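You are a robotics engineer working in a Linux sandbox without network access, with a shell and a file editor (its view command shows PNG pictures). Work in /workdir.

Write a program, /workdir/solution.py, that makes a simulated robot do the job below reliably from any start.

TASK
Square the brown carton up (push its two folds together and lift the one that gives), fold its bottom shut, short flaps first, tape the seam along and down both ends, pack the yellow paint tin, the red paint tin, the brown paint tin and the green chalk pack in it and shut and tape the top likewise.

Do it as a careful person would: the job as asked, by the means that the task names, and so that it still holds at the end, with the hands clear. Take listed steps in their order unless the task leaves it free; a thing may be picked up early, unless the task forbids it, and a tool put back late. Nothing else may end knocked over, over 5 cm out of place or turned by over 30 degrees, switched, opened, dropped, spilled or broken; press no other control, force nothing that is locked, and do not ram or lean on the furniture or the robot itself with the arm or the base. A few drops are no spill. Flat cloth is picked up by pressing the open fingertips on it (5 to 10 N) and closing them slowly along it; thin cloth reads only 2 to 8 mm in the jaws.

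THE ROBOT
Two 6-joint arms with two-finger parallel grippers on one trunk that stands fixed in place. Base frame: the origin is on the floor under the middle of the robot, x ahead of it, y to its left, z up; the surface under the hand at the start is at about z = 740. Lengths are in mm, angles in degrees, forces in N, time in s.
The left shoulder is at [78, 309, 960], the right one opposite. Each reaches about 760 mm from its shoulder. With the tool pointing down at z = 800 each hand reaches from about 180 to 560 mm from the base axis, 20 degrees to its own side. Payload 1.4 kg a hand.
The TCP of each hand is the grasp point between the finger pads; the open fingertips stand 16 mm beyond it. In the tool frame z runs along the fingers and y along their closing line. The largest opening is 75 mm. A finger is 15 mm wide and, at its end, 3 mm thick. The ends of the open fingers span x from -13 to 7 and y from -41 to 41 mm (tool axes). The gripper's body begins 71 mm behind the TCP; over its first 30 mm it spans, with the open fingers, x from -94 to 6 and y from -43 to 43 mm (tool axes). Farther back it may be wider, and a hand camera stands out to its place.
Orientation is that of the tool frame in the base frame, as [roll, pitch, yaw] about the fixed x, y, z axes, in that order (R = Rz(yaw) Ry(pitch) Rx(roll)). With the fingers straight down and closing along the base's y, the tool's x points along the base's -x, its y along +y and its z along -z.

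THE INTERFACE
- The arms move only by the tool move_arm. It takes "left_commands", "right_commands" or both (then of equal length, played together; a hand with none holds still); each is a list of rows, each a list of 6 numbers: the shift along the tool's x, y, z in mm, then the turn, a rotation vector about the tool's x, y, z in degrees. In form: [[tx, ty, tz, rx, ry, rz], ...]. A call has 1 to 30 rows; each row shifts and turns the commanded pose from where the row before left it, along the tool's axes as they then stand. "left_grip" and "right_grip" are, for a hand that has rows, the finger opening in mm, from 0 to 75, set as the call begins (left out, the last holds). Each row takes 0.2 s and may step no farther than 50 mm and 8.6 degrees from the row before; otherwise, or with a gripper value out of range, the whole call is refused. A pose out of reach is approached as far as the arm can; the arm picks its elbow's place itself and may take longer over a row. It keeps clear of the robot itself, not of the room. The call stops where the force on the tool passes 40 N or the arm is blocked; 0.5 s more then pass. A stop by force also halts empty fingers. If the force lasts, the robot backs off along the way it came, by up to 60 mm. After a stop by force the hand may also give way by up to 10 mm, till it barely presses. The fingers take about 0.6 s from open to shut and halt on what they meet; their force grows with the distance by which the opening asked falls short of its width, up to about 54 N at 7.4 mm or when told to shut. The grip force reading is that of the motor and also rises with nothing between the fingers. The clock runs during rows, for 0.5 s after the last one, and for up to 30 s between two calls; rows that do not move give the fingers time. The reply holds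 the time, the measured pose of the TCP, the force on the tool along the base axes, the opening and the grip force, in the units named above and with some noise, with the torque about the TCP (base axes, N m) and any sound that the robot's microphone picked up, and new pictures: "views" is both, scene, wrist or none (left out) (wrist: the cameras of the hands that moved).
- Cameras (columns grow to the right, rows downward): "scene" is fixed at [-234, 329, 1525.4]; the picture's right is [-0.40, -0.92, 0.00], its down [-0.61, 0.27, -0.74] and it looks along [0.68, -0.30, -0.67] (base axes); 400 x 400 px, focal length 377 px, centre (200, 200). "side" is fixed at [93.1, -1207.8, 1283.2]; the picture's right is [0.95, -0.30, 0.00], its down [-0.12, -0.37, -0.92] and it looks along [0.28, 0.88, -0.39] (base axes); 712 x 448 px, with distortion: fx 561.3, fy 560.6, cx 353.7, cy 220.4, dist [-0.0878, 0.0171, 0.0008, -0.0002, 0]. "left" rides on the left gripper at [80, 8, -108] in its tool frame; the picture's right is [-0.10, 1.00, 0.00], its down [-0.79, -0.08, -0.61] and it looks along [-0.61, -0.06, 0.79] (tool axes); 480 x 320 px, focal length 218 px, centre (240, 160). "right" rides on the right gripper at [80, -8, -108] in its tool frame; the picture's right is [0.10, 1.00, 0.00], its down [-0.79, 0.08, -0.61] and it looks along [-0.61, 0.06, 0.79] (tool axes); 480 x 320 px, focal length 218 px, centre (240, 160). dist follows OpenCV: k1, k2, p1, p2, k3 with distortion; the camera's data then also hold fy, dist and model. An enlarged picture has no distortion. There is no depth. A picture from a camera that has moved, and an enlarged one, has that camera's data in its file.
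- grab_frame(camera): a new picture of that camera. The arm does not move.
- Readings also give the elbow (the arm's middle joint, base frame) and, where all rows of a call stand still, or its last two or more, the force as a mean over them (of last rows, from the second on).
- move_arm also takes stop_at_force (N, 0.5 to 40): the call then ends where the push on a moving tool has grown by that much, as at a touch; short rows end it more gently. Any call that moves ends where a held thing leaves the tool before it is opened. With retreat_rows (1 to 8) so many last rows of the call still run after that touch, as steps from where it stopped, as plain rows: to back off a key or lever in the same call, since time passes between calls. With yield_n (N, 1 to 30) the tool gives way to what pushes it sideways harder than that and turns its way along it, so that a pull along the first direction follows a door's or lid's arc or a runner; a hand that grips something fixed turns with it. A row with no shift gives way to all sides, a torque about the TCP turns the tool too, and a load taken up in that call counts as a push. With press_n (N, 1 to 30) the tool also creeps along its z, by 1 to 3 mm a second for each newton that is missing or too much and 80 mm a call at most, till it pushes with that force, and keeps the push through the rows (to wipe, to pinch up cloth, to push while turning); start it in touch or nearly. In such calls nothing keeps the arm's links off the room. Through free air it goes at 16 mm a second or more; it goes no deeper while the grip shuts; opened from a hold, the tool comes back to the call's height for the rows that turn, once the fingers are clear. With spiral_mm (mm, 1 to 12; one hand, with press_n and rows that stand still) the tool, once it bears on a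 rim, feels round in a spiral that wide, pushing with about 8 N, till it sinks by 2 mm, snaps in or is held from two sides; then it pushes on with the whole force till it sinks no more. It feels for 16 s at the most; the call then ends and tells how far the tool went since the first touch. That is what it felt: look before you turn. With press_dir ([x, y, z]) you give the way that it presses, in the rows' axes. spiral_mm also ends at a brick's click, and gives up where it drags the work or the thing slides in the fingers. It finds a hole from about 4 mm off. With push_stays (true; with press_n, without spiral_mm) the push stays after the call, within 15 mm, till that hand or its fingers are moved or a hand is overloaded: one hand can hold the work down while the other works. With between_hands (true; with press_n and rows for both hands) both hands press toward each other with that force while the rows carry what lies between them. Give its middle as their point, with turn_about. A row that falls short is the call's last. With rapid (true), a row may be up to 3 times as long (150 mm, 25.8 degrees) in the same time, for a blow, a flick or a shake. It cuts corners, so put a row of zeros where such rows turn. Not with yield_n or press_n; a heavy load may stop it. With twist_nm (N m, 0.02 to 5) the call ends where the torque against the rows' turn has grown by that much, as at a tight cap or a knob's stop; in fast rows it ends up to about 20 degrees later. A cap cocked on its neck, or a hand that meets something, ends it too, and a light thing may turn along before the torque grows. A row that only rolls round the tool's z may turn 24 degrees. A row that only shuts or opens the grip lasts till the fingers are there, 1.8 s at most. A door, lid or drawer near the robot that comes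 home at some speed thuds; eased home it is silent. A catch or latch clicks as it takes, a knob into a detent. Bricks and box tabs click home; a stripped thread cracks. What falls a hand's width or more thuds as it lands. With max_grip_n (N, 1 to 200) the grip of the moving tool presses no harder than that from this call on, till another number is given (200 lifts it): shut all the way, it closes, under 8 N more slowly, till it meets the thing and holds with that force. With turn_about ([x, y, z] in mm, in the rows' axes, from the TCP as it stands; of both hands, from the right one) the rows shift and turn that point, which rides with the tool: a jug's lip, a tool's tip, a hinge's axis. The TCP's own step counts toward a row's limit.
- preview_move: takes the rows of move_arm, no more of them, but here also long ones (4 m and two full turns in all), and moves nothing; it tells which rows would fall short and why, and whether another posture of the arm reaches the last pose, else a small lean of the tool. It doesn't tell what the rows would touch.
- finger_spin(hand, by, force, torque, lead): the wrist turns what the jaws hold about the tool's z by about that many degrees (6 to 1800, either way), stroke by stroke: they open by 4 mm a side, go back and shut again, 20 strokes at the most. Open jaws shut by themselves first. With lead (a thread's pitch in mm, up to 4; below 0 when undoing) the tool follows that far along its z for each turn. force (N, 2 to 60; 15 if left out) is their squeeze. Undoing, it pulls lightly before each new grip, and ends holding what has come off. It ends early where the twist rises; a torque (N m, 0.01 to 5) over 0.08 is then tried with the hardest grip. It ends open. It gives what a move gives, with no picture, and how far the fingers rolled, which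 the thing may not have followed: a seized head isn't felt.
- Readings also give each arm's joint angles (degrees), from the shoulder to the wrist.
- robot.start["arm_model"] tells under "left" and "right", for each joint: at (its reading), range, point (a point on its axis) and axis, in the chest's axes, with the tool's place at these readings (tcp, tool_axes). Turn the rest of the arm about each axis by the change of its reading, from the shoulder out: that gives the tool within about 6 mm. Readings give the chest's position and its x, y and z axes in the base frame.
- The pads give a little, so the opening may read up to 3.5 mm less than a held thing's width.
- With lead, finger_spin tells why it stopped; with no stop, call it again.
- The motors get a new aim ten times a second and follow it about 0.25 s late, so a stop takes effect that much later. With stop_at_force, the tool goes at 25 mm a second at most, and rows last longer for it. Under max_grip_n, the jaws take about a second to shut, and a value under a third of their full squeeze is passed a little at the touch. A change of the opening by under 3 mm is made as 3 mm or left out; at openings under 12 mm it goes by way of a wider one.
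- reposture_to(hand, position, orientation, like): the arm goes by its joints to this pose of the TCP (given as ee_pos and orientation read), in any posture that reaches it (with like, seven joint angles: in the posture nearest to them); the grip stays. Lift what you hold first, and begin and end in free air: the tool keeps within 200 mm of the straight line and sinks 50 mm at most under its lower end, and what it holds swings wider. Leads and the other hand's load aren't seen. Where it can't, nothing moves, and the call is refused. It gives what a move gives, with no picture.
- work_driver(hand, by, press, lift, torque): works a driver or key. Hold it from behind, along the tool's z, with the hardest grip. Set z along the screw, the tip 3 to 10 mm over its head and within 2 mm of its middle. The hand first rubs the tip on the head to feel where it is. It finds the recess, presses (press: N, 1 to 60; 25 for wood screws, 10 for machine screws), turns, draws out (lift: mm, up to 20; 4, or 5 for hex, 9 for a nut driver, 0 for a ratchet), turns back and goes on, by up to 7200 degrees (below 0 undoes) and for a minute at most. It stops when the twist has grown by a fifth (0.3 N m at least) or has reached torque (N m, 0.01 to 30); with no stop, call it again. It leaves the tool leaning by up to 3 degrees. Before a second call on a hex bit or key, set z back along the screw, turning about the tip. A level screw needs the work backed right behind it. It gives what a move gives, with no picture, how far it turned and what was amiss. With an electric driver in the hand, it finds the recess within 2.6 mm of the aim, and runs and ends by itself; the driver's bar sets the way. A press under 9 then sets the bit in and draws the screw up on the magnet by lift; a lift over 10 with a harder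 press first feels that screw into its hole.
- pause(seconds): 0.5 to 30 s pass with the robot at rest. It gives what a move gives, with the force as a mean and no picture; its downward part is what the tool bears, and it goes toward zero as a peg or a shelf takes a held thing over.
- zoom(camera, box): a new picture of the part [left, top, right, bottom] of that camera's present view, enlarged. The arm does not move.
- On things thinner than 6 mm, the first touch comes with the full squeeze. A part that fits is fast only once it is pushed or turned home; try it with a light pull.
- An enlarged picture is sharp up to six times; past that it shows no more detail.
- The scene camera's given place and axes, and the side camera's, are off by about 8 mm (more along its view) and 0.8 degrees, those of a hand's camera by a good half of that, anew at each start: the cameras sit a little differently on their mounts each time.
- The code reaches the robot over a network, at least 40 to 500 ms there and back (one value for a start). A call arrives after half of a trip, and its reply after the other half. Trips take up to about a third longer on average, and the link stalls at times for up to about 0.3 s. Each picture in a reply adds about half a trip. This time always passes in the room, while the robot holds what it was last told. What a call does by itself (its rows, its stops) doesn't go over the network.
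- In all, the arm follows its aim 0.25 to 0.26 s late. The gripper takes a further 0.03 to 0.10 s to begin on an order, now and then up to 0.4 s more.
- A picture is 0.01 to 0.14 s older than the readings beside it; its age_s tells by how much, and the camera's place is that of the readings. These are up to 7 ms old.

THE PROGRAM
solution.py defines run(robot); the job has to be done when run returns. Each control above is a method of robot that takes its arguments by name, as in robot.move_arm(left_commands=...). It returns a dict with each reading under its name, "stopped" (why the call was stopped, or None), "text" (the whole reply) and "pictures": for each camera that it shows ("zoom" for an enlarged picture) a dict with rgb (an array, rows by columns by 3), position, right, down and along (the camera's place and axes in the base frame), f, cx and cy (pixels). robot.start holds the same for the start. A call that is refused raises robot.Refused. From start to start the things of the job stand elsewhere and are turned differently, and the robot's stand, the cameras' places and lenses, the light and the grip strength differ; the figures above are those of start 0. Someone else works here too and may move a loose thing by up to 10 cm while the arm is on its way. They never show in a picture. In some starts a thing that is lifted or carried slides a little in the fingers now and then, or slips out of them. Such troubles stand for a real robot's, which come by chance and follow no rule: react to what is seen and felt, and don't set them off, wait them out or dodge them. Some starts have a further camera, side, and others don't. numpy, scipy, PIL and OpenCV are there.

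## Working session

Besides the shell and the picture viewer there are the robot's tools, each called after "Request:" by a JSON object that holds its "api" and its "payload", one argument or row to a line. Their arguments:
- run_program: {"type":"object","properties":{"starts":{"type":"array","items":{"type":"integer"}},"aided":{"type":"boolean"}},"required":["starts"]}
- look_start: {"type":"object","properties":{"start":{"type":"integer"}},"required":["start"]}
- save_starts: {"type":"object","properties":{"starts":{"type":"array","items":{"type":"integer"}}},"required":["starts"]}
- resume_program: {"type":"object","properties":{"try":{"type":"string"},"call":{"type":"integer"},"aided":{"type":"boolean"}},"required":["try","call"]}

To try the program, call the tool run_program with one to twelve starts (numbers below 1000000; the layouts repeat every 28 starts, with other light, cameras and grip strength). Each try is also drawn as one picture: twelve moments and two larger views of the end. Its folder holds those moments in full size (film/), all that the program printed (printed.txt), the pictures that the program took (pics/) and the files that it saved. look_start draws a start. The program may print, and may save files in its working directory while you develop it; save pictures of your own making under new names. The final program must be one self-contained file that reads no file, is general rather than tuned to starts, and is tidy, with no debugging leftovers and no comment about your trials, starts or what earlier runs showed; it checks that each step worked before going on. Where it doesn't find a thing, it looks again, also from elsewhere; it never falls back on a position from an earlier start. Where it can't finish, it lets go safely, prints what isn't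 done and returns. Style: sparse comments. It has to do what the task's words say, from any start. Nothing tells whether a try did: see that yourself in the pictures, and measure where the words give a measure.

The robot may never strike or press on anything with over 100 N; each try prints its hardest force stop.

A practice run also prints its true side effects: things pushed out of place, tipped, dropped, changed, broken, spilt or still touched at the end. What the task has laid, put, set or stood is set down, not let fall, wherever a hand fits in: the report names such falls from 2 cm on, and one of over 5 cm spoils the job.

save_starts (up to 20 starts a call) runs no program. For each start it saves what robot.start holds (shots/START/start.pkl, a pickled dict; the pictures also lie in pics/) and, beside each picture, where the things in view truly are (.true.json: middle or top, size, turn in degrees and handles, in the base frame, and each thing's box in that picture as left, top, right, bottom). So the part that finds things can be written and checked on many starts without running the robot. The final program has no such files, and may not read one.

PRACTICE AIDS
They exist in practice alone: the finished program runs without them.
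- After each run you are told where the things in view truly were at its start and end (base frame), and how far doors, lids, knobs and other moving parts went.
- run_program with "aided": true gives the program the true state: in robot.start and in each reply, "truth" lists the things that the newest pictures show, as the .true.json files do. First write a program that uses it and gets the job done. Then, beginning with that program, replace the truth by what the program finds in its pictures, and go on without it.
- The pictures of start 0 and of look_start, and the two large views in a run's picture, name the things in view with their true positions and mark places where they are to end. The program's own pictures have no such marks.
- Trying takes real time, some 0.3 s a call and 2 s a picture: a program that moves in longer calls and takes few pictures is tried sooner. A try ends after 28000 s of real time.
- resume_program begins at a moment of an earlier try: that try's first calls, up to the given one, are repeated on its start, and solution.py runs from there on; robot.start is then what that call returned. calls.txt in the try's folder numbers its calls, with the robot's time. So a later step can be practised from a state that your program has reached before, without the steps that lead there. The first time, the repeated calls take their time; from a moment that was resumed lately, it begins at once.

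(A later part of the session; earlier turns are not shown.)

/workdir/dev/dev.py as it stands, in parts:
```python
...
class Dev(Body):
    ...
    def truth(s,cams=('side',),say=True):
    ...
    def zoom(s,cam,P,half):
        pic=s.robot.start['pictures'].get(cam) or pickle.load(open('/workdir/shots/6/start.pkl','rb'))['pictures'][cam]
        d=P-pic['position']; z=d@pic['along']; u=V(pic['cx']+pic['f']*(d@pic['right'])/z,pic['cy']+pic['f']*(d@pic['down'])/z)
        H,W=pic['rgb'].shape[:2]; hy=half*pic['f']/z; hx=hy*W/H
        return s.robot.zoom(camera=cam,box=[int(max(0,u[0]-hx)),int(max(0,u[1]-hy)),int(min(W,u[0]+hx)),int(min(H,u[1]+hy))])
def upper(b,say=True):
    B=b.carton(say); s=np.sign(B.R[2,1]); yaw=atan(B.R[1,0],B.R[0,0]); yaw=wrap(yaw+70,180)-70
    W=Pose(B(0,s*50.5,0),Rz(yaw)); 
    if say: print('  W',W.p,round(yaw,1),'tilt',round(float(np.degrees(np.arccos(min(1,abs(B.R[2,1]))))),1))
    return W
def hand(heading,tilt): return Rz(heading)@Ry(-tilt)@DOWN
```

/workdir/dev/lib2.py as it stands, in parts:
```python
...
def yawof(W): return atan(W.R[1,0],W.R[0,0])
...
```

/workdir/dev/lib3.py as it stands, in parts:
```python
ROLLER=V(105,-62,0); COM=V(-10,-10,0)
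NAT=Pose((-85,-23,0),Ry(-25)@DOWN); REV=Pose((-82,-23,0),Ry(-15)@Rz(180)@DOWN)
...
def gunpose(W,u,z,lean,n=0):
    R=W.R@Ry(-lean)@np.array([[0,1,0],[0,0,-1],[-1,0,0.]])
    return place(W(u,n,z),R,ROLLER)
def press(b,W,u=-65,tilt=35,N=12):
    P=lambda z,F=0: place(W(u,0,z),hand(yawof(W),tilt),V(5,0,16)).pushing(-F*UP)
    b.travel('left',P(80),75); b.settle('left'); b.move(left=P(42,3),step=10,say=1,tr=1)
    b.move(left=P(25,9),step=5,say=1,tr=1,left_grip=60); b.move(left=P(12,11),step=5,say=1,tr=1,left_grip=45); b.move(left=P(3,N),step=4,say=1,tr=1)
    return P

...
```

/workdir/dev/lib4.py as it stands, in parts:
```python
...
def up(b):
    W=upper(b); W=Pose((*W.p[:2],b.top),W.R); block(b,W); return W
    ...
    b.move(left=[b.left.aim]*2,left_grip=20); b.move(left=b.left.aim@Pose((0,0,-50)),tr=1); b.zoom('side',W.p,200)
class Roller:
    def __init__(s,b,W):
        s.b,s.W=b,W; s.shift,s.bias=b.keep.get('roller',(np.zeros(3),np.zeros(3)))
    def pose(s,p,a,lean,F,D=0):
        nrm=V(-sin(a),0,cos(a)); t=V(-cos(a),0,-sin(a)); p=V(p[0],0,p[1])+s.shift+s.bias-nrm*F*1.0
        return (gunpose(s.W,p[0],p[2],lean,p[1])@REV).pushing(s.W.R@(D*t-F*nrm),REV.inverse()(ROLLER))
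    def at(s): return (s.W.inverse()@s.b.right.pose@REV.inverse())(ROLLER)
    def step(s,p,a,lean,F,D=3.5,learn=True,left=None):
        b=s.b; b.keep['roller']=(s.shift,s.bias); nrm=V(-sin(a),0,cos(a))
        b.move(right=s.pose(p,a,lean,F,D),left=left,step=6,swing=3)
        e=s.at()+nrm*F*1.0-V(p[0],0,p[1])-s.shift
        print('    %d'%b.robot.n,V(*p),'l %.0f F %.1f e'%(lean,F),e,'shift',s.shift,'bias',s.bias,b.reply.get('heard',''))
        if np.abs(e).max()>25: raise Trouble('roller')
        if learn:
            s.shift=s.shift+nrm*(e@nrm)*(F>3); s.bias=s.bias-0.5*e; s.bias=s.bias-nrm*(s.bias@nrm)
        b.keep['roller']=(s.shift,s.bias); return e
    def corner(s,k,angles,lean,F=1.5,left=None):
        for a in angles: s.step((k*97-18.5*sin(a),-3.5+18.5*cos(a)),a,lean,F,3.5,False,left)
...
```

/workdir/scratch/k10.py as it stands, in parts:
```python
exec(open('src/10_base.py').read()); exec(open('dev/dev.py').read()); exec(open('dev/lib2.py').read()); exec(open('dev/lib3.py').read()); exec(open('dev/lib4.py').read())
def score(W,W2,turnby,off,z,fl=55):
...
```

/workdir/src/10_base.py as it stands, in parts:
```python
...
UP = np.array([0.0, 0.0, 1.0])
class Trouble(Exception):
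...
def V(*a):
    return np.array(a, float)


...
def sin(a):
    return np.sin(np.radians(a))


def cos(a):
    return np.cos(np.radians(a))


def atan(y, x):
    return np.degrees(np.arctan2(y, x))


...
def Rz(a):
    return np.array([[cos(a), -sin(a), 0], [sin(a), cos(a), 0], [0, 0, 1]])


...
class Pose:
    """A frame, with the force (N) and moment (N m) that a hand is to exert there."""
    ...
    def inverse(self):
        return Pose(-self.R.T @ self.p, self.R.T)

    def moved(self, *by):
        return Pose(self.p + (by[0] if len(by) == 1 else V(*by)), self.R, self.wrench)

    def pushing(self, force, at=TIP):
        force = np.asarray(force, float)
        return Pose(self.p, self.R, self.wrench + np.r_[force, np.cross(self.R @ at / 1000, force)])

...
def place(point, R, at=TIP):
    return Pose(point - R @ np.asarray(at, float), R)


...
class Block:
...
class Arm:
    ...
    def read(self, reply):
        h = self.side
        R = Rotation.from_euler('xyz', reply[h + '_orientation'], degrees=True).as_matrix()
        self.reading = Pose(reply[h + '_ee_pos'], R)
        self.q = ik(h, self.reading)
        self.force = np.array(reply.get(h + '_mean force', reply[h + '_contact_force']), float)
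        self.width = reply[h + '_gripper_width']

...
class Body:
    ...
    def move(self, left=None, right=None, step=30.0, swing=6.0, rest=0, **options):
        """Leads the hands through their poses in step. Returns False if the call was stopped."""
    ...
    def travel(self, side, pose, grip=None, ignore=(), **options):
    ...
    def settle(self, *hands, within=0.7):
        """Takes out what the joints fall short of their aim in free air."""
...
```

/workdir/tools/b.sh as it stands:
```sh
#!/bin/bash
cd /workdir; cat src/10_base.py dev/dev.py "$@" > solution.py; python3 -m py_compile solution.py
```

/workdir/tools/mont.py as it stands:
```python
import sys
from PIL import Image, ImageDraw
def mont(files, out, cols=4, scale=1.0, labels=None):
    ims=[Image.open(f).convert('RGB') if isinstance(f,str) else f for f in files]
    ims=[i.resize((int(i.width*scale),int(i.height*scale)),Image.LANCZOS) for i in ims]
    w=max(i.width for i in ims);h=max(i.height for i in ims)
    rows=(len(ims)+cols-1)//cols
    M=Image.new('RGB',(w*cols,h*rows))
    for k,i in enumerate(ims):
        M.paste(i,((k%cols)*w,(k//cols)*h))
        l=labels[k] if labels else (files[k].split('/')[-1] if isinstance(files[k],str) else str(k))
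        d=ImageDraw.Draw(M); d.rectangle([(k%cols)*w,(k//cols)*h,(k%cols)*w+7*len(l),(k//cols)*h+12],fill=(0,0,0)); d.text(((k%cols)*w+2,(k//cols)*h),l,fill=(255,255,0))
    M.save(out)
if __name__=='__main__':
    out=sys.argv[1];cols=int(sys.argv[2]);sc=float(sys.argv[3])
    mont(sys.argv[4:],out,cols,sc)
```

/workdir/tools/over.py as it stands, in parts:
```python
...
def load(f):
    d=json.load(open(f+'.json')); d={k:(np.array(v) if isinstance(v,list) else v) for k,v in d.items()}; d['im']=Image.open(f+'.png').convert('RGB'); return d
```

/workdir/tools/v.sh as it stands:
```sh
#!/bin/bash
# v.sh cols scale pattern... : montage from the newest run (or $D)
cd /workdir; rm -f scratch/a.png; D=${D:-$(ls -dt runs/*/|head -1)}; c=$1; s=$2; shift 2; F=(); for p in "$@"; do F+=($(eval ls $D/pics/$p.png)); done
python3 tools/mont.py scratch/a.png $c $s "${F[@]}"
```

```bash
cd /workdir; D=$(ls -dt runs/*/|head -1); head -50 $D/printed.txt | cut -c1-140; tools/v.sh 3 0.6 '*zoom'
```

```text
  T 1021 brown[547, -117, 792]y-87t90 ft=40 kt=40 lt=88 rt=88 th=88
  W [ 475.7 -122.5  843.5] -87.2 tilt 0.8
left (np.float64(23.581367420618932), (55, 180))
right (np.float64(6.00889879304907), (45, 135))
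  1030 l p [347.6   3.2 826.1] err [-0.9  2.1 -2.6] rot [1.1 0.2 0.5] F [ 0.7  3.  -0.1] w 0.0
  1030 r p [ 498.7 -178.8  826.5] err [-1.9 -0.2  1.2] rot [-0.2  0.1  0.3] F [-4.2 -3.4  0. ] w 0.0
  T 1033 brown[491, -34, 792]y-51t90 ft=40 kb=90 kt=40 lt=88 rt=88 th=88
  W [436.5 -80.1 843.5] -51.2 tilt 0.8
left (14.39234768117862, (45, 120))
right (21.190132033342906, (45, 195))
  1043 l p [488.7  20.2 823.9] err [-2.  -1.8  1.3] rot [-0.2 -0.1 -0.6] F [12.7  2.1 -3.7] w 0.0
  1043 r p [ 416.5 -135.6  834.4] err [-2.8  1.1  3.2] rot [0.7 0.5 0.3] F [-4.5 -3.6 -0.6] w 0.0
  T 1047 brown[490, 1, 792]y-29t90 ft=40 kt=40 lt=88 rt=88 th=88
  W [457.3 -61.4 843.5] -29.3 tilt 0.8
  gun ([406.0, -410.0, 769.0], 64.0, 0)
  1057 r p [ 398.5 -454.9  769.5] err [-0.3  2.8  0.5] rot [0.3 0.1 0.1] F [-0.1 -0.3  0.3] w 21.8
  1058 r p [ 400.8 -455.5  818.8] err [ 1.9  2.2 -0.2] rot [ 0.3 -0.2  0.2] F [-1.3  1.1 -6. ] w 21.8
  1072 l p [382.6 -16.4 896.6] err [-5.8  6.3 -5.1] rot [ 1.4  1.4 -0.1] F [-2.2  1.8  2.8] w 75.1
  T 1073 brown[490, 1, 792]y-29t90 ft=46 kt=42 lt=88 rt=88 th=88
  1074 l p [380.  -14.8 876.5] err [-8.5  7.9 -8.2] rot [ 2.   2.2 -0.3] F [-0.1  0.  10.2] w 59.9
  T 1075 brown[490, 1, 793]y-29t90 ft=67 kb=90 kt=67 lt=89 rt=89 th=88
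  1076 l p [379.9 -15.  863.7] err [-8.6  7.7 -8. ] rot [ 2.   2.1 -0.3] F [-0.9  0.6 10.9] w 44.5
  T 1077 brown[490, 1, 793]y-29t90 ft=84 kb=90 kt=84 lt=89 rt=89 th=88
  1078 l p [379.9 -14.5 858.1] err [-8.6  8.1 -4.7] rot [ 1.7  1.8 -0.3] F [-0.7 -0.9 15.3] w 44.5
  T 1079 brown[490, 1, 793]y-29t90 ft=89 kb=90 kt=90 lt=90 rt=90 th=88
  T 1081 brown[490, 1, 793]y-29t90 ft=89 kb=90 kt=90 lt=90 rt=90 th=88
  W [456.6 -63.2 843. ] -29.3 tilt 0.5
[456.6 -63.2 844.5] -29.327179490456814
    1088 [115.5 -48. ] l 0 F 6.5 e [-1.8  1.8  2.8] shift [0. 0. 0.] bias [0. 0. 0.] rip
    1089 [115.5 -39. ] l 0 F 6.5 e [ 0.3  8.2 11.8] shift [-1.8  0.  -0. ] bias [ 0.  -0.9 -1.4] rip
    1090 [115.5 -30. ] l 0 F 6.5 e [ 0.8  7.9 10.8] shift [-1.5  0.  -0. ] bias [ 0.  -5.  -7.3] rip
    1091 [115.5 -21. ] l 0 F 6.5 e [0.3 2.4 5. ] shift [-0.7  0.  -0. ] bias [  0.   -9.  -12.7] 
    1092 [115.5 -12. ] l 0 F 6.5 e [ 0.1 -0.   1.2] shift [-0.4  0.  -0. ] bias [  0.  -10.2 -15.2] 
    1094 [115.5  -8. ] l 0 F 1.5 e [ 1.7 -2.1  3.7] shift [-0.3  0.  -0. ] bias [  0.  -10.2 -15.8] 
    1095 [114.4   2.8] l 0 F 1.5 e [-5.1 -0.9  1.5] shift [-0.3  0.  -0. ] bias [  0.  -10.2 -15.8] 
    1096 [110.5   9.1] l 0 F 1.5 e [-29.9  -3.4   2.3] shift [-0.3  0.  -0. ] bias [  0.  -10.2 -15.8] 
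Traceback (most recent call last):
  File "solution.py", line 712, in run
    tape(b,W)
    ~~~~^^^^^
  File "solution.py", line 693, in tape
    r.step((115.5,-8),-90,0,1.5,3.5,False); r.corner(1,range(-70,1,23),0); r.step((90,15.5),0,0,1.5,3.5,False)
                                            ~~~~~~~~^^^^^^^^^^^^^^^^^^^^^
  File "solution.py", line 683, in corner
    for a in angles: s.step((k*97-18.5*sin(a),-3.5+18.5*cos(a)),a,lean,F,3.5,False,left)
                     ~~~~~~^^^^^^^^^^^^^^^^^^^^^^^^^^^^^^^^^^^^^^^^^^^^^^^^^^^^^^^^^^^^^
```

View /workdir/scratch/a.png

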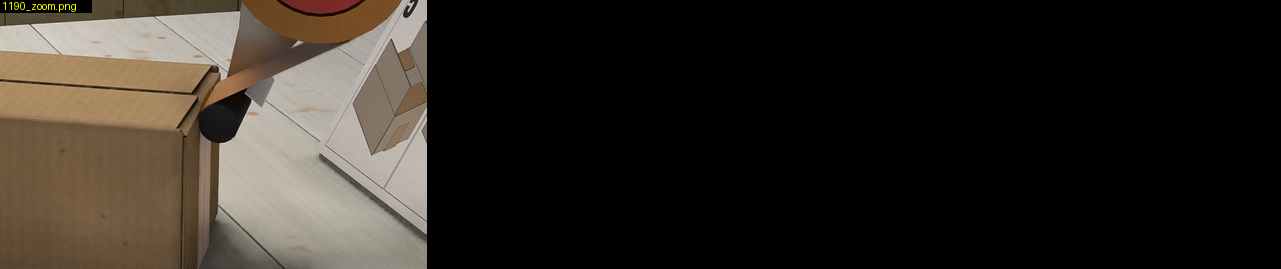

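```bash
cd /workdir; python3 - <<'E'
s=open('dev/lib4.py').read()
i=s.index("class Roller:")
s=s[:i]+'''ARC=19*np.pi/2
def track(s):
    """Roller centre and surface angle at distance s along the way, 0 over the middle of the seam; negative before it."""
    k=-1 if s>0 else 1; d=abs(s)-97; a=90*np.clip(d/ARC,0,1)
    return V(k*(min(abs(s),97)+19*sin(a)),0,-3.5+19*cos(a)-max(0,d-ARC)),-k*a
def along(p):
    u,z=abs(p[0])-97,p[2]+3.5
    return -np.sign(p[0])*(97+(u if u<0 else ARC-z if z<0 else ARC*atan(u,z)/90))
class Roller:
    def __init__(s,b,W):
        s.b,s.W=b,W; s.shift,s.drag=b.keep.get('roller',(np.zeros(3),0.))
    def at(s): return (s.W.inverse()@s.b.right.pose@REV.inverse())(ROLLER)-s.shift*(1,0,1)
    def pose(s,d,lean,F,out=0):
        p,a=track(d); nrm=V(-sin(a),0,cos(a)); t=V(-cos(a),0,-sin(a)); p=p+s.shift+nrm*(out-F)
        return (gunpose(s.W,p[0],p[2],lean,p[1])@REV).pushing(s.W.R@(s.drag*t-F*nrm),REV.inverse()(ROLLER))
    def step(s,d,lean,F,left=None):
        b=s.b; b.keep['roller']=(s.shift,s.drag)
        b.move(right=s.pose(d,lean,F),left=left,step=6,swing=3)
        p=s.at(); got=along(p); q,a=track(got); nrm=V(-sin(a),0,cos(a)); e=(p-q)@nrm
        print('    %d d %.0f l %.0f F %.1f lag %.1f out %.1f n %.1f drag %.1f'%(b.robot.n,d,lean,F,d-got,e,p[1],s.drag),'shift',s.shift,b.reply.get('heard',''))
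        if abs(d-got)>35 or abs(e)>25: raise Trouble('roller')
        s.drag=np.clip(s.drag+0.08*(d-got),-1,4); s.shift=s.shift+nrm*e*(F>3)-V(0,0.5*p[1],0)
        b.keep['roller']=(s.shift,s.drag); return d-got
    def reach(s,d,lean,F,left=None):
        for _ in range(6):
            if s.step(d,lean,F,left)<3: return
        raise Trouble('roller')
def tape(b,W):
    b.keep.pop('roller',0); b.blocks['box']=Block(W.moved(0,0,(740+W.p[2]+55)/2-W.p[2]),104,76,(W.p[2]+55-740)/2)
    b.travel('right',gunpose(W,145,-45,0)@REV); b.settle('right')
    P=press(b,W,-72,42); W=Pose((*upper(b).p[:2],W.p[2]),W.R); Z=lambda: b.zoom('side',W(0,0,0),150); print(W.p,yawof(W))
    r=Roller(b,W); E=97+ARC+45
    b.move(right=r.pose(-E,0,0,4),step=5); b.settle('right')
    r.step(-E,0,6.5); r.drag=0.8
    for d in (-E+10,-E+20,-E+30,-E+38): r.step(d,0,6.5)
    for d in (-130,-120,-110,-100): r.step(d,0,1.5)
    r.reach(-88,0,1.5)
    for d in (-88,-76,-63,-50,-35): r.step(d,0,6)
    b.move(left=[P(4,0),P(20),P(20).moved(W.R@V(-100,60,50))],tr=1); Z()
    b.blocks['box']=Block(W.moved(0,0,(740+W.p[2]+3)/2-W.p[2]),104,76,(W.p[2]+3-740)/2)
    H=lambda z,F=0,S=0: place(W(0,52,z),hand(-90,50)@Rz(-90),V(-3,0,16)).pushing(-F*UP-S*W.R[:,0])
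    b.travel('left',Pose((330,330,1000),hand(-30,30)),0)
    for d in (-20,-5,10,25,40,55,70,82): r.step(d,np.interp(d,(-35,82),(0,52)),6)
    b.travel('left',H(35)); b.settle('left'); b.move(left=[H(8),H(4,15)],step=8,say=1,tr=1); Z()
    r.step(90,55,6)
    for d in (95,105,115,125): r.step(d,58,1.5)
    r.reach(137,58,1.5)
    Z=lambda: b.zoom('scene',W(-100,0,-20),90)
    for d in (137,146,155,164,E): r.step(d,58,6.5,left=H(4,15,3))
    b.truth(); Z()
    for l in (52,46,40,34,28):
        r.step(E,l,5)
        if 'snap' in str(b.reply.get('heard')): break
    r.drag=0
    b.move(right=r.pose(E,l,0,20),left=H(4,15),step=5); print(b.reply.get('heard')); Z()
    b.move(right=r.pose(E,l,0,25).moved(0,0,70),left=[H(4,0),H(35)],step=10,tr=1); Z()
'''
open('dev/lib4.py','w').write(s)
E
cat > dev/i3.py <<'E'
def run(robot):
    b=Dev(robot,('084_start6',1058)); b.top=844.5
    tape(b,up(b))
    b.travel('left',Pose((330,330,1000),hand(-30,30)),60); b.travel('right',(place(V(400,-470,830),Rz(65),NAT.p)@REV))
    W=up(b); b.zoom('scene',W.p,140); b.zoom('side',W.p,140)
    b.travel('left',place(W(-230,0,40),hand(yawof(W),50)),views='wrist')
E
tools/b.sh dev/lib2.py dev/lib3.py dev/lib4.py dev/i3.py
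```

```text
(no output)
```

Request:
{"api": "resume_program", "payload": {
  "try": "084_start6",
  "call": 1058,
  "aided": true
}}

```text
start 6: the program ran to its end; ended at 1237 s after 94 calls; force stops 0; side effects: tape gun is still touched; picture: runs/085_start6/film.png
truly, at the start (base frame, mm): brown carton middle [420.0, -60.0, 742.0], turned -90.0 degrees; yellow paint tin middle [457.0, 199.0, 759.0], turned 2.0 degrees; brown carton inside top [375.0, -60.0, 813.0], turned -90.0 degrees; red paint tin middle [604.0, 130.0, 759.0], turned -175.0 degrees; brown paint tin middle [474.0, 302.0, 759.0], turned -159.0 degrees; green chalk pack middle [342.0, 296.0, 753.0], turned -70.0 degrees; brown carton left bottom flap middle [338.0, -30.0, 748.0], turned to 0.0 degrees (shut 90.0, open 0.0); brown carton front bottom flap middle [334.0, -60.0, 742.0], turned to 0.0 degrees (shut 90.0, open 0.0); brown carton left wall middle [420.0, -30.0, 748.0], turned to 2.0 degrees (shut 90.0, open 0.0); brown carton back bottom flap middle [334.0, -200.0, 751.0], turned to 0.0 degrees (shut 90.0, open 0.0); brown carton right bottom flap middle [338.0, -230.0, 744.0], turned to -0.0 degrees (shut 90.0, open 0.0); brown carton back wall middle [420.0, -200.0, 751.0], turned to 178.0 degrees (shut 90.0, open 0.0); brown carton left top flap middle [502.0, -30.0, 748.0], turned to 0.0 degrees (shut 90.0, open 0.0); brown carton front top flap middle [506.0, -60.0, 742.0], turned to 0.0 degrees (shut 90.0, open 0.0); brown carton right wall middle [420.0, -230.0, 744.0], turned to 2.0 degrees (shut 90.0, open 0.0); brown carton back top flap middle [506.0, -200.0, 751.0], turned to 0.0 degrees (shut 90.0, open 0.0)
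truly, at the end (base frame, mm): brown carton middle [491.0, 1.0, 792.0], turned -29.0 degrees; red tape gun middle [402.0, -421.0, 831.0], turned 65.0 degrees; brown carton left wall middle [368.0, -12.0, 792.0], turned to 88.0 degrees (shut 90.0, open 0.0); brown carton left top flap middle [400.0, -29.0, 839.0], turned to 89.8 degrees (shut 90.0, open 0.0); brown carton left bottom flap middle [400.0, -29.0, 745.0], turned to 89.7 degrees (shut 90.0, open 0.0); brown carton front top flap middle [473.0, -30.0, 843.0], turned to 90.1 degrees (shut 90.0, open 0.0); brown carton back top flap middle [441.0, -95.0, 843.0], turned to 90.1 degrees (shut 90.0, open 0.0); brown carton back wall middle [424.0, -126.0, 792.0], turned to 92.0 degrees (shut 90.0, open 0.0); brown carton front bottom flap middle [473.0, -30.0, 742.0], turned to 90.0 degrees (shut 90.0, open 0.0); brown carton right top flap middle [514.0, -96.0, 839.0], turned to 89.8 degrees (shut 90.0, open 0.0); brown carton right wall middle [546.0, -113.0, 792.0], turned to 88.0 degrees (shut 90.0, open 0.0)
truly, parts that move: brown carton left bottom flap turns from 90 (shut) to 0 (open) degrees: 0 at the start, 0 to 89.7 on the way, 89.7 at the end; brown carton front bottom flap turns from 90 (shut) to 0 (open) degrees: 0 at the start, 0 to 90 on the way, 90 at the end; brown carton left wall turns from 90 (shut) to 0 (open) degrees: 2 at the start, 2 to 88.1 on the way, 88 at the end; brown carton back bottom flap turns from 90 (shut) to 0 (open) degrees: 0 at the start, 0 to 90 on the way, 90 at the end; brown carton right bottom flap turns from 90 (shut) to 0 (open) degrees: -0 at the start, -0 to -0 on the way, -0 at the end; brown carton back wall turns from 90 (shut) to 0 (open) degrees: 178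 at the start, 91.9 to 178 on the way, 92 at the end; brown carton left top flap turns from 90 (shut) to 0 (open) degrees: 0 at the start, 0 to 90 on the way, 89.8 at the end; brown carton front top flap turns from 90 (shut) to 0 (open) degrees: 0 at the start, 0 to 90.2 on the way, 90.1 at the end
2 d -35 l 0 F 6.0 lag -0.1 out 0.2 n 1.1 drag 1.2 shift [-8.3 -1.9 -7.7] rip
  T 1104 brown[490, 1, 792]y-30t90 ft=90 kt=90 lt=90 rt=90 th=88
    1107 d -20 l 7 F 6.0 lag -2.1 out -0.6 n 1.0 drag 1.2 shift [-8.3 -2.4 -7.5] rip
    1108 d -5 l 13 F 6.0 lag -1.5 out -0.7 n -0.1 drag 1.0 shift [-8.3 -2.9 -8.2] 
    1109 d 10 l 20 F 6.0 lag 1.3 out -0.4 n 1.0 drag 0.9 shift [-8.3 -2.8 -8.9] rip
    1110 d 25 l 27 F 6.0 lag -2.6 out -0.8 n -0.1 drag 1.0 shift [-8.3 -3.4 -9.3] rip
    1111 d 40 l 33 F 6.0 lag -1.3 out -0.3 n -0.6 drag 0.8 shift [ -8.3  -3.3 -10.1] rip
    1112 d 55 l 40 F 6.0 lag -0.1 out -1.1 n -2.1 drag 0.7 shift [ -8.3  -3.  -10.4] rip
    1113 d 70 l 47 F 6.0 lag 1.6 out -1.0 n -2.0 drag 0.7 shift [ -8.3  -2.  -11.5] rip
    1114 d 82 l 52 F 6.0 lag 1.3 out -0.5 n -2.0 drag 0.8 shift [ -8.3  -1.  -12.4] rip
  1121 l p [477.1  -1.7 855. ] err [-2.   2.9 -3.8] rot [1.1 0.1 0.3] F [ 2.2  0.4 16.6] w 0.0
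  T 1122 brown[490, 1, 792]y-30t90 ft=90 kt=90 lt=90 rt=90 th=88
    1124 d 90 l 55 F 6.0 lag 1.5 out -0.4 n 0.1 drag 0.9 shift [ -8.3  -0.  -13. ] 
    1125 d 95 l 58 F 1.5 lag -9.5 out -4.3 n 1.0 drag 1.0 shift [ -8.3  -0.1 -13.3] 
    1126 d 105 l 58 F 1.5 lag -5.0 out -5.2 n -6.0 drag 0.3 shift [ -8.3  -0.6 -13.3] 
    1127 d 115 l 58 F 1.5 lag -0.3 out -7.0 n -6.3 drag -0.2 shift [ -8.3   2.4 -13.3] 
    1128 d 125 l 58 F 1.5 lag 3.6 out -8.3 n -3.5 drag -0.2 shift [ -8.3   5.6 -13.3] 
    1129 d 137 l 58 F 1.5 lag 2.6 out -9.3 n -1.6 drag 0.1 shift [ -8.3   7.3 -13.3] 
    1130 d 137 l 58 F 6.5 lag 2.3 out -14.7 n -2.0 drag 0.3 shift [ -8.3   8.1 -13.3] rip
    1131 d 146 l 58 F 6.5 lag 1.5 out -1.0 n 12.6 drag 0.5 shift [  6.4   9.1 -13.3] 
    1132 d 155 l 58 F 6.5 lag 2.9 out 0.4 n 9.9 drag 0.6 shift [  7.4   2.8 -13.3] 
    1133 d 164 l 58 F 6.5 lag -1.7 out 0.4 n 2.1 drag 0.9 shift [  7.   -2.2 -13.3] rip
   1134 heard: snap, rip
    1134 d 172 l 58 F 6.5 lag -1.0 out 0.2 n 0.2 drag 0.7 shift [  6.6  -3.2 -13.3] snap, rip
  T 1135 brown[491, 1, 792]y-30t90 ft=90 kt=90 lt=90 rt=90 th=88
    1137 d 172 l 52 F 5.0 lag -0.3 out -0.4 n 0.5 drag 0.6 shift [  6.4  -3.3 -13.3] 
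    1138 d 172 l 46 F 5.0 lag -1.2 out 0.1 n -2.1 drag 0.6 shift [  6.8  -3.6 -13.3] 
   1139 heard: snap
    1139 d 172 l 40 F 5.0 lag -0.5 out -0.1 n -1.7 drag 0.5 shift [  6.7  -2.6 -13.3] snap
None
  T 1143 brown[491, 1, 792]y-29t90 ft=90 kt=90 lt=90 rt=90 th=88
  T 1149 brown[491, 1, 792]y-29t90 ft=90 kt=90 lt=90 rt=90 th=88
  W [457.  -62.5 842.5] -29.6 tilt 0.0
```

```bash
cd /workdir; D=$(ls -dt runs/*/|head -1); grep ' d ' $D/printed.txt | head -24 | cut -c1-140; tools/v.sh 4 0.6 '*zoom' '*left'
```

```text
    1088 d -172 l 0 F 6.5 lag -3.5 out -8.1 n 0.5 drag 0.0 shift [0. 0. 0.] rip
    1089 d -162 l 0 F 6.5 lag -5.4 out -0.4 n 1.6 drag 0.8 shift [-8.1 -0.2 -0. ] rip
    1090 d -152 l 0 F 6.5 lag -2.2 out 0.2 n 0.7 drag 0.4 shift [-8.5 -1.  -0. ] 
    1091 d -142 l 0 F 6.5 lag -0.9 out 0.1 n 0.8 drag 0.2 shift [-8.3 -1.4 -0. ] rip
    1092 d -134 l 0 F 6.5 lag -0.1 out -0.0 n 0.6 drag 0.1 shift [-8.3 -1.8 -0. ] 
    1093 d -130 l 0 F 1.5 lag -1.8 out 6.6 n -1.6 drag 0.1 shift [-8.3 -2.1 -0. ] 
    1094 d -120 l 0 F 1.5 lag 0.3 out 0.9 n -1.6 drag -0.0 shift [-8.3 -1.3 -0. ] 
    1095 d -110 l 0 F 1.5 lag -0.2 out -1.8 n -1.3 drag -0.0 shift [-8.3 -0.5 -0. ] 
    1096 d -100 l 0 F 1.5 lag -1.0 out -4.6 n -2.6 drag -0.0 shift [-8.3  0.2 -0. ] 
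    1097 d -88 l 0 F 1.5 lag 1.3 out -5.0 n -1.8 drag -0.1 shift [-8.3  1.5 -0. ] 
    1098 d -88 l 0 F 6.0 lag 1.1 out -8.0 n -1.8 drag 0.0 shift [-8.3  2.4 -0. ] rip
    1099 d -76 l 0 F 6.0 lag 9.8 out -0.2 n 4.0 drag 0.1 shift [-8.3  3.3 -8. ] rip
    1100 d -63 l 0 F 6.0 lag 4.5 out 0.0 n 4.6 drag 0.9 shift [-8.3  1.3 -8.2] rip
    1101 d -50 l 0 F 6.0 lag -0.9 out 0.4 n 1.7 drag 1.2 shift [-8.3 -1.  -8.2] rip
    1102 d -35 l 0 F 6.0 lag -0.1 out 0.2 n 1.1 drag 1.2 shift [-8.3 -1.9 -7.7] rip
    1107 d -20 l 7 F 6.0 lag -2.1 out -0.6 n 1.0 drag 1.2 shift [-8.3 -2.4 -7.5] rip
    1108 d -5 l 13 F 6.0 lag -1.5 out -0.7 n -0.1 drag 1.0 shift [-8.3 -2.9 -8.2] 
    1109 d 10 l 20 F 6.0 lag 1.3 out -0.4 n 1.0 drag 0.9 shift [-8.3 -2.8 -8.9] rip
    1110 d 25 l 27 F 6.0 lag -2.6 out -0.8 n -0.1 drag 1.0 shift [-8.3 -3.4 -9.3] rip
    1111 d 40 l 33 F 6.0 lag -1.3 out -0.3 n -0.6 drag 0.8 shift [ -8.3  -3.3 -10.1] rip
    1112 d 55 l 40 F 6.0 lag -0.1 out -1.1 n -2.1 drag 0.7 shift [ -8.3  -3.  -10.4] rip
    1113 d 70 l 47 F 6.0 lag 1.6 out -1.0 n -2.0 drag 0.7 shift [ -8.3  -2.  -11.5] rip
    1114 d 82 l 52 F 6.0 lag 1.3 out -0.5 n -2.0 drag 0.8 shift [ -8.3  -1.  -12.4] rip
    1124 d 90 l 55 F 6.0 lag 1.5 out -0.4 n 0.1 drag 0.9 shift [ -8.3  -0.  -13. ] 
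```

View /workdir/scratch/a.png

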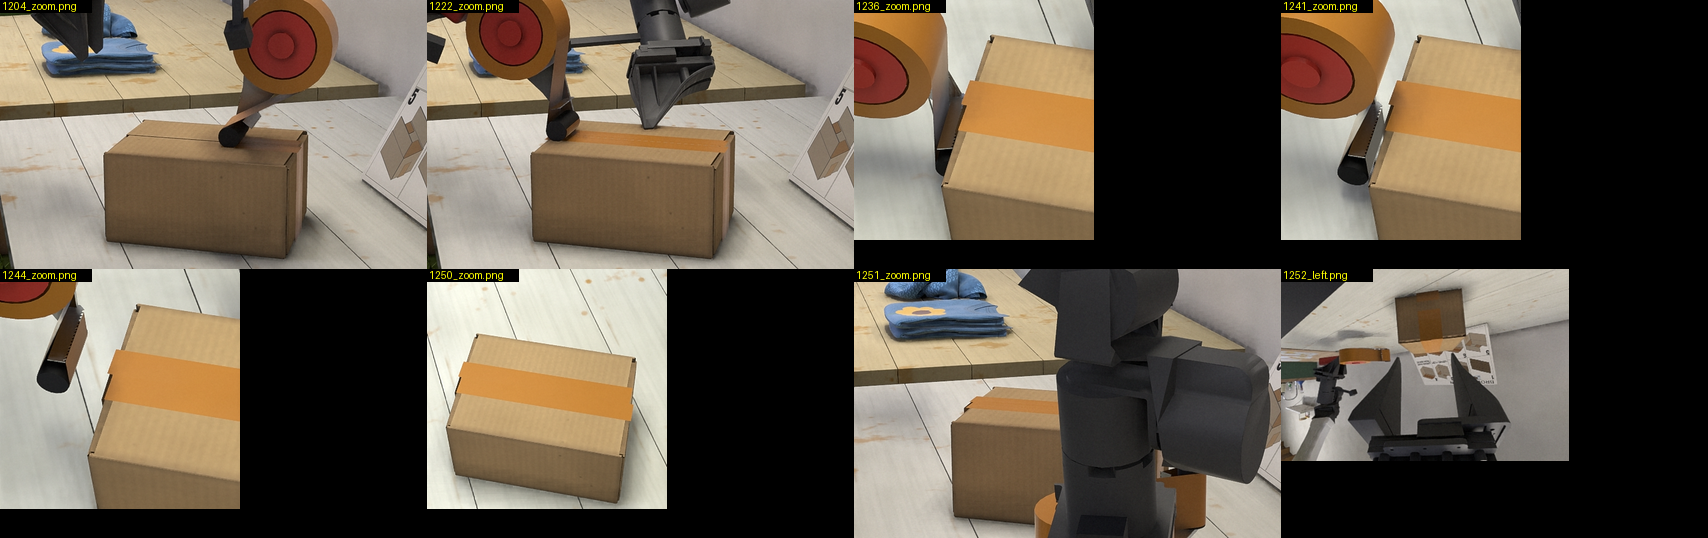

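```bash
cd /workdir; python3 -c "
from PIL import Image
a=Image.open('runs/085_start6/pics/1252_left.png').crop((170,20,330,170)).rotate(180).resize((800,750),Image.BICUBIC); a.save('scratch/a.png')"; grep -l snap runs/*/printed.txt | while read f; do echo $f; grep -h snap $f | grep -v heard: | cut -c1-110; done
```

```text
runs/052_start6/printed.txt
runs/054_start6/printed.txt
runs/058_start6/printed.txt
runs/061_start6/printed.txt
    512 [-115.5  -55. ] l 40 F 5.0 e [2.6 0.7 1.5] shift [15.   0.  -3.8] bias [-0.  -1.6 -4.5] snap
runs/082_start6/printed.txt
    1067 [115.5 -45. ] l 0 F 6.5 e [-0.   0.4 -1.2] shift [-3.2  0.  -0. ] bias [ 0.  -0.  -0.6] snap, rip
runs/085_start6/printed.txt
    1134 d 172 l 58 F 6.5 lag -1.0 out 0.2 n 0.2 drag 0.7 shift [  6.6  -3.2 -13.3] snap, rip
    1139 d 172 l 40 F 5.0 lag -0.5 out -0.1 n -1.7 drag 0.5 shift [  6.7  -2.6 -13.3] snap
```

View /workdir/scratch/a.png

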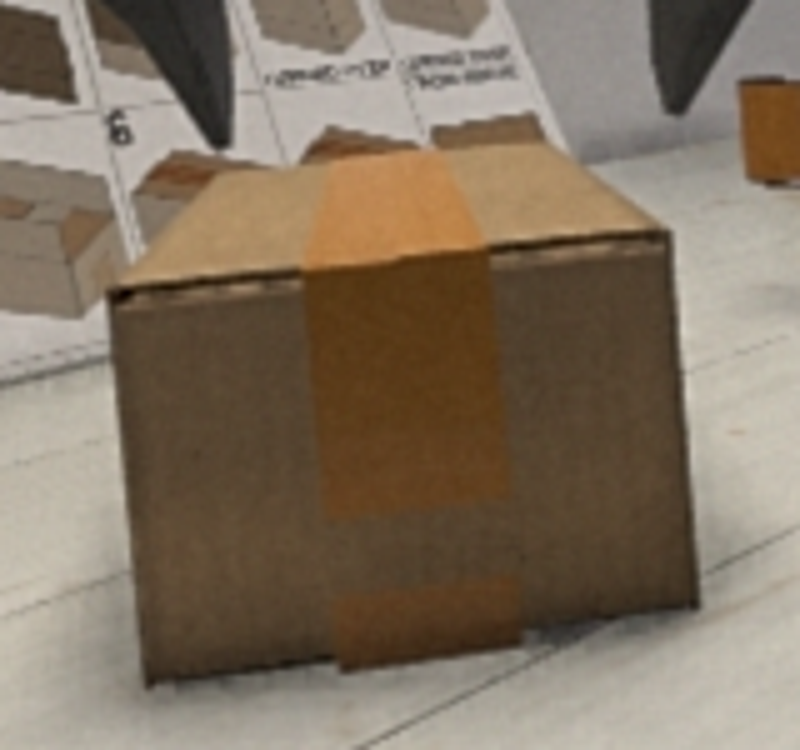

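```bash
cd /workdir; ls shots/0 shots/0/pics; python3 - <<'E'
import pickle,numpy as np
from PIL import Image,ImageDraw
W=Image.new('RGB',(7*270,4*270))
for i in range(28):
    s=pickle.load(open(f'shots/{i}/start.pkl','rb')); p=s['pictures']['scene']
    im=Image.fromarray(p['rgb']); print(i,im.size,np.round(p['position']),np.round(p['along'],2),round(p['f']),'side' in s['pictures'] and np.round(s['pictures']['side']['position']), 'dist' in p)
    im=im.resize((270,270),Image.LANCZOS); ImageDraw.Draw(im).text((2,2),str(i),fill=(255,0,255)); W.paste(im,(i%7*270,i//7*270))
W.save('scratch/a.png')
E
```

```text
shots/0:
pics
start.pkl

shots/0/pics:
000_left.json
000_left.png
000_left.true.json
000_right.json
000_right.png
000_right.true.json
000_scene.json
000_scene.png
000_scene.true.json
000_side.json
000_side.png
000_side.true.json
0 (400, 400) [-234.  329. 1525.] [ 0.68 -0.3  -0.67] 377 [   93. -1208.  1283.] False
1 (400, 400) [ -78.  314. 1585.] [ 0.51 -0.44 -0.74] 550 [ 228. -858. 1185.] False
2 (400, 400) [ 230. -820. 1400.] [ 0.32  0.71 -0.63] 470 [  119. -1578.  1543.] False
3 (400, 400) [ 437. -627. 1487.] [ 0.09  0.68 -0.72] 370 [  -38. -1339.  1588.] False
4 (400, 400) [ 119. -894. 1830.] [ 0.23  0.61 -0.76] 550 [  87. -860. 1186.] False
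5 (400, 400) [ 284. -671. 1463.] [ 0.25  0.72 -0.65] 436 [  78. 1186. 1370.] False
6 (400, 400) [ 301. -587. 1552.] [ 0.19  0.62 -0.76] 399 [  177. -1168.  1163.] False
7 (400, 400) [-190.  410. 1596.] [ 0.51 -0.52 -0.69] 550 [ 248. -947. 1051.] False
8 (400, 400) [ 124. -602. 1479.] [ 0.4   0.52 -0.76] 501 [  49.  687. 1054.] False
9 (400, 400) [  -63. -1349.  1846.] [ 0.28  0.73 -0.63] 550 [ 186. -898. 1116.] False
10 (400, 400) [  -13. -1078.  2101.] [ 0.33  0.56 -0.76] 550 [   16. -1167.  1194.] False
11 (400, 400) [   4. -739. 1346.] [ 0.42  0.67 -0.62] 350 [ 122.  708. 1140.] False
12 (400, 400) [  87. -734. 1329.] [ 0.34  0.73 -0.59] 336 [ 189.  776. 1086.] False
13 (400, 400) [ 646.  568. 1601.] [-0.26 -0.6  -0.75] 458 [ 325. -925. 1056.] False
14 (400, 400) [ -19. -859. 1676.] [ 0.4   0.64 -0.66] 463 [  11. -742. 1055.] False
15 (400, 400) [ 162. -666. 1408.] [ 0.42  0.67 -0.62] 423 [ 250.  763. 1123.] False
16 (400, 400) [  66.  798. 1825.] [ 0.28 -0.6  -0.75] 549 [ -207. -1053.  1110.] False
17 (400, 400) [ 757. -477. 1542.] [-0.41  0.42 -0.81] 415 [   4. 1060. 1331.] False
18 (400, 400) [  25. -712. 1406.] [ 0.38  0.63 -0.68] 364 [  28.  700. 1083.] False
19 (400, 400) [ 185. -652. 1316.] [ 0.37  0.72 -0.59] 387 [ -54. 1006. 1131.] False
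20 (400, 400) [ 135. -760. 1845.] [ 0.32  0.57 -0.76] 550 [ -45. -704. 1100.] False
21 (400, 400) [  84.  709. 1943.] [ 0.25 -0.49 -0.84] 536 [ -112. -1016.  1279.] False
22 (400, 400) [ 741.  -46. 2105.] [-0.3  -0.02 -0.95] 550 [   31. -1218.  1093.] False
23 (400, 400) [ 150.  553. 1660.] [ 0.23 -0.55 -0.81] 386 [ 331. -953. 1142.] False
24 (400, 400) [ 266. -702. 1642.] [ 0.23  0.47 -0.85] 376 [  162. -1374.  1164.] False
25 (400, 400) [ 844.  581. 1427.] [-0.46 -0.59 -0.67] 426 [  17. -683. 1233.] False
26 (400, 400) [ 289. -712. 1376.] [ 0.12  0.77 -0.63] 399 [  66.  757. 1212.] False
27 (400, 400) [ 278. -736. 1446.] [ 0.18  0.67 -0.72] 405 [  -18. -1540.  1359.] False
```

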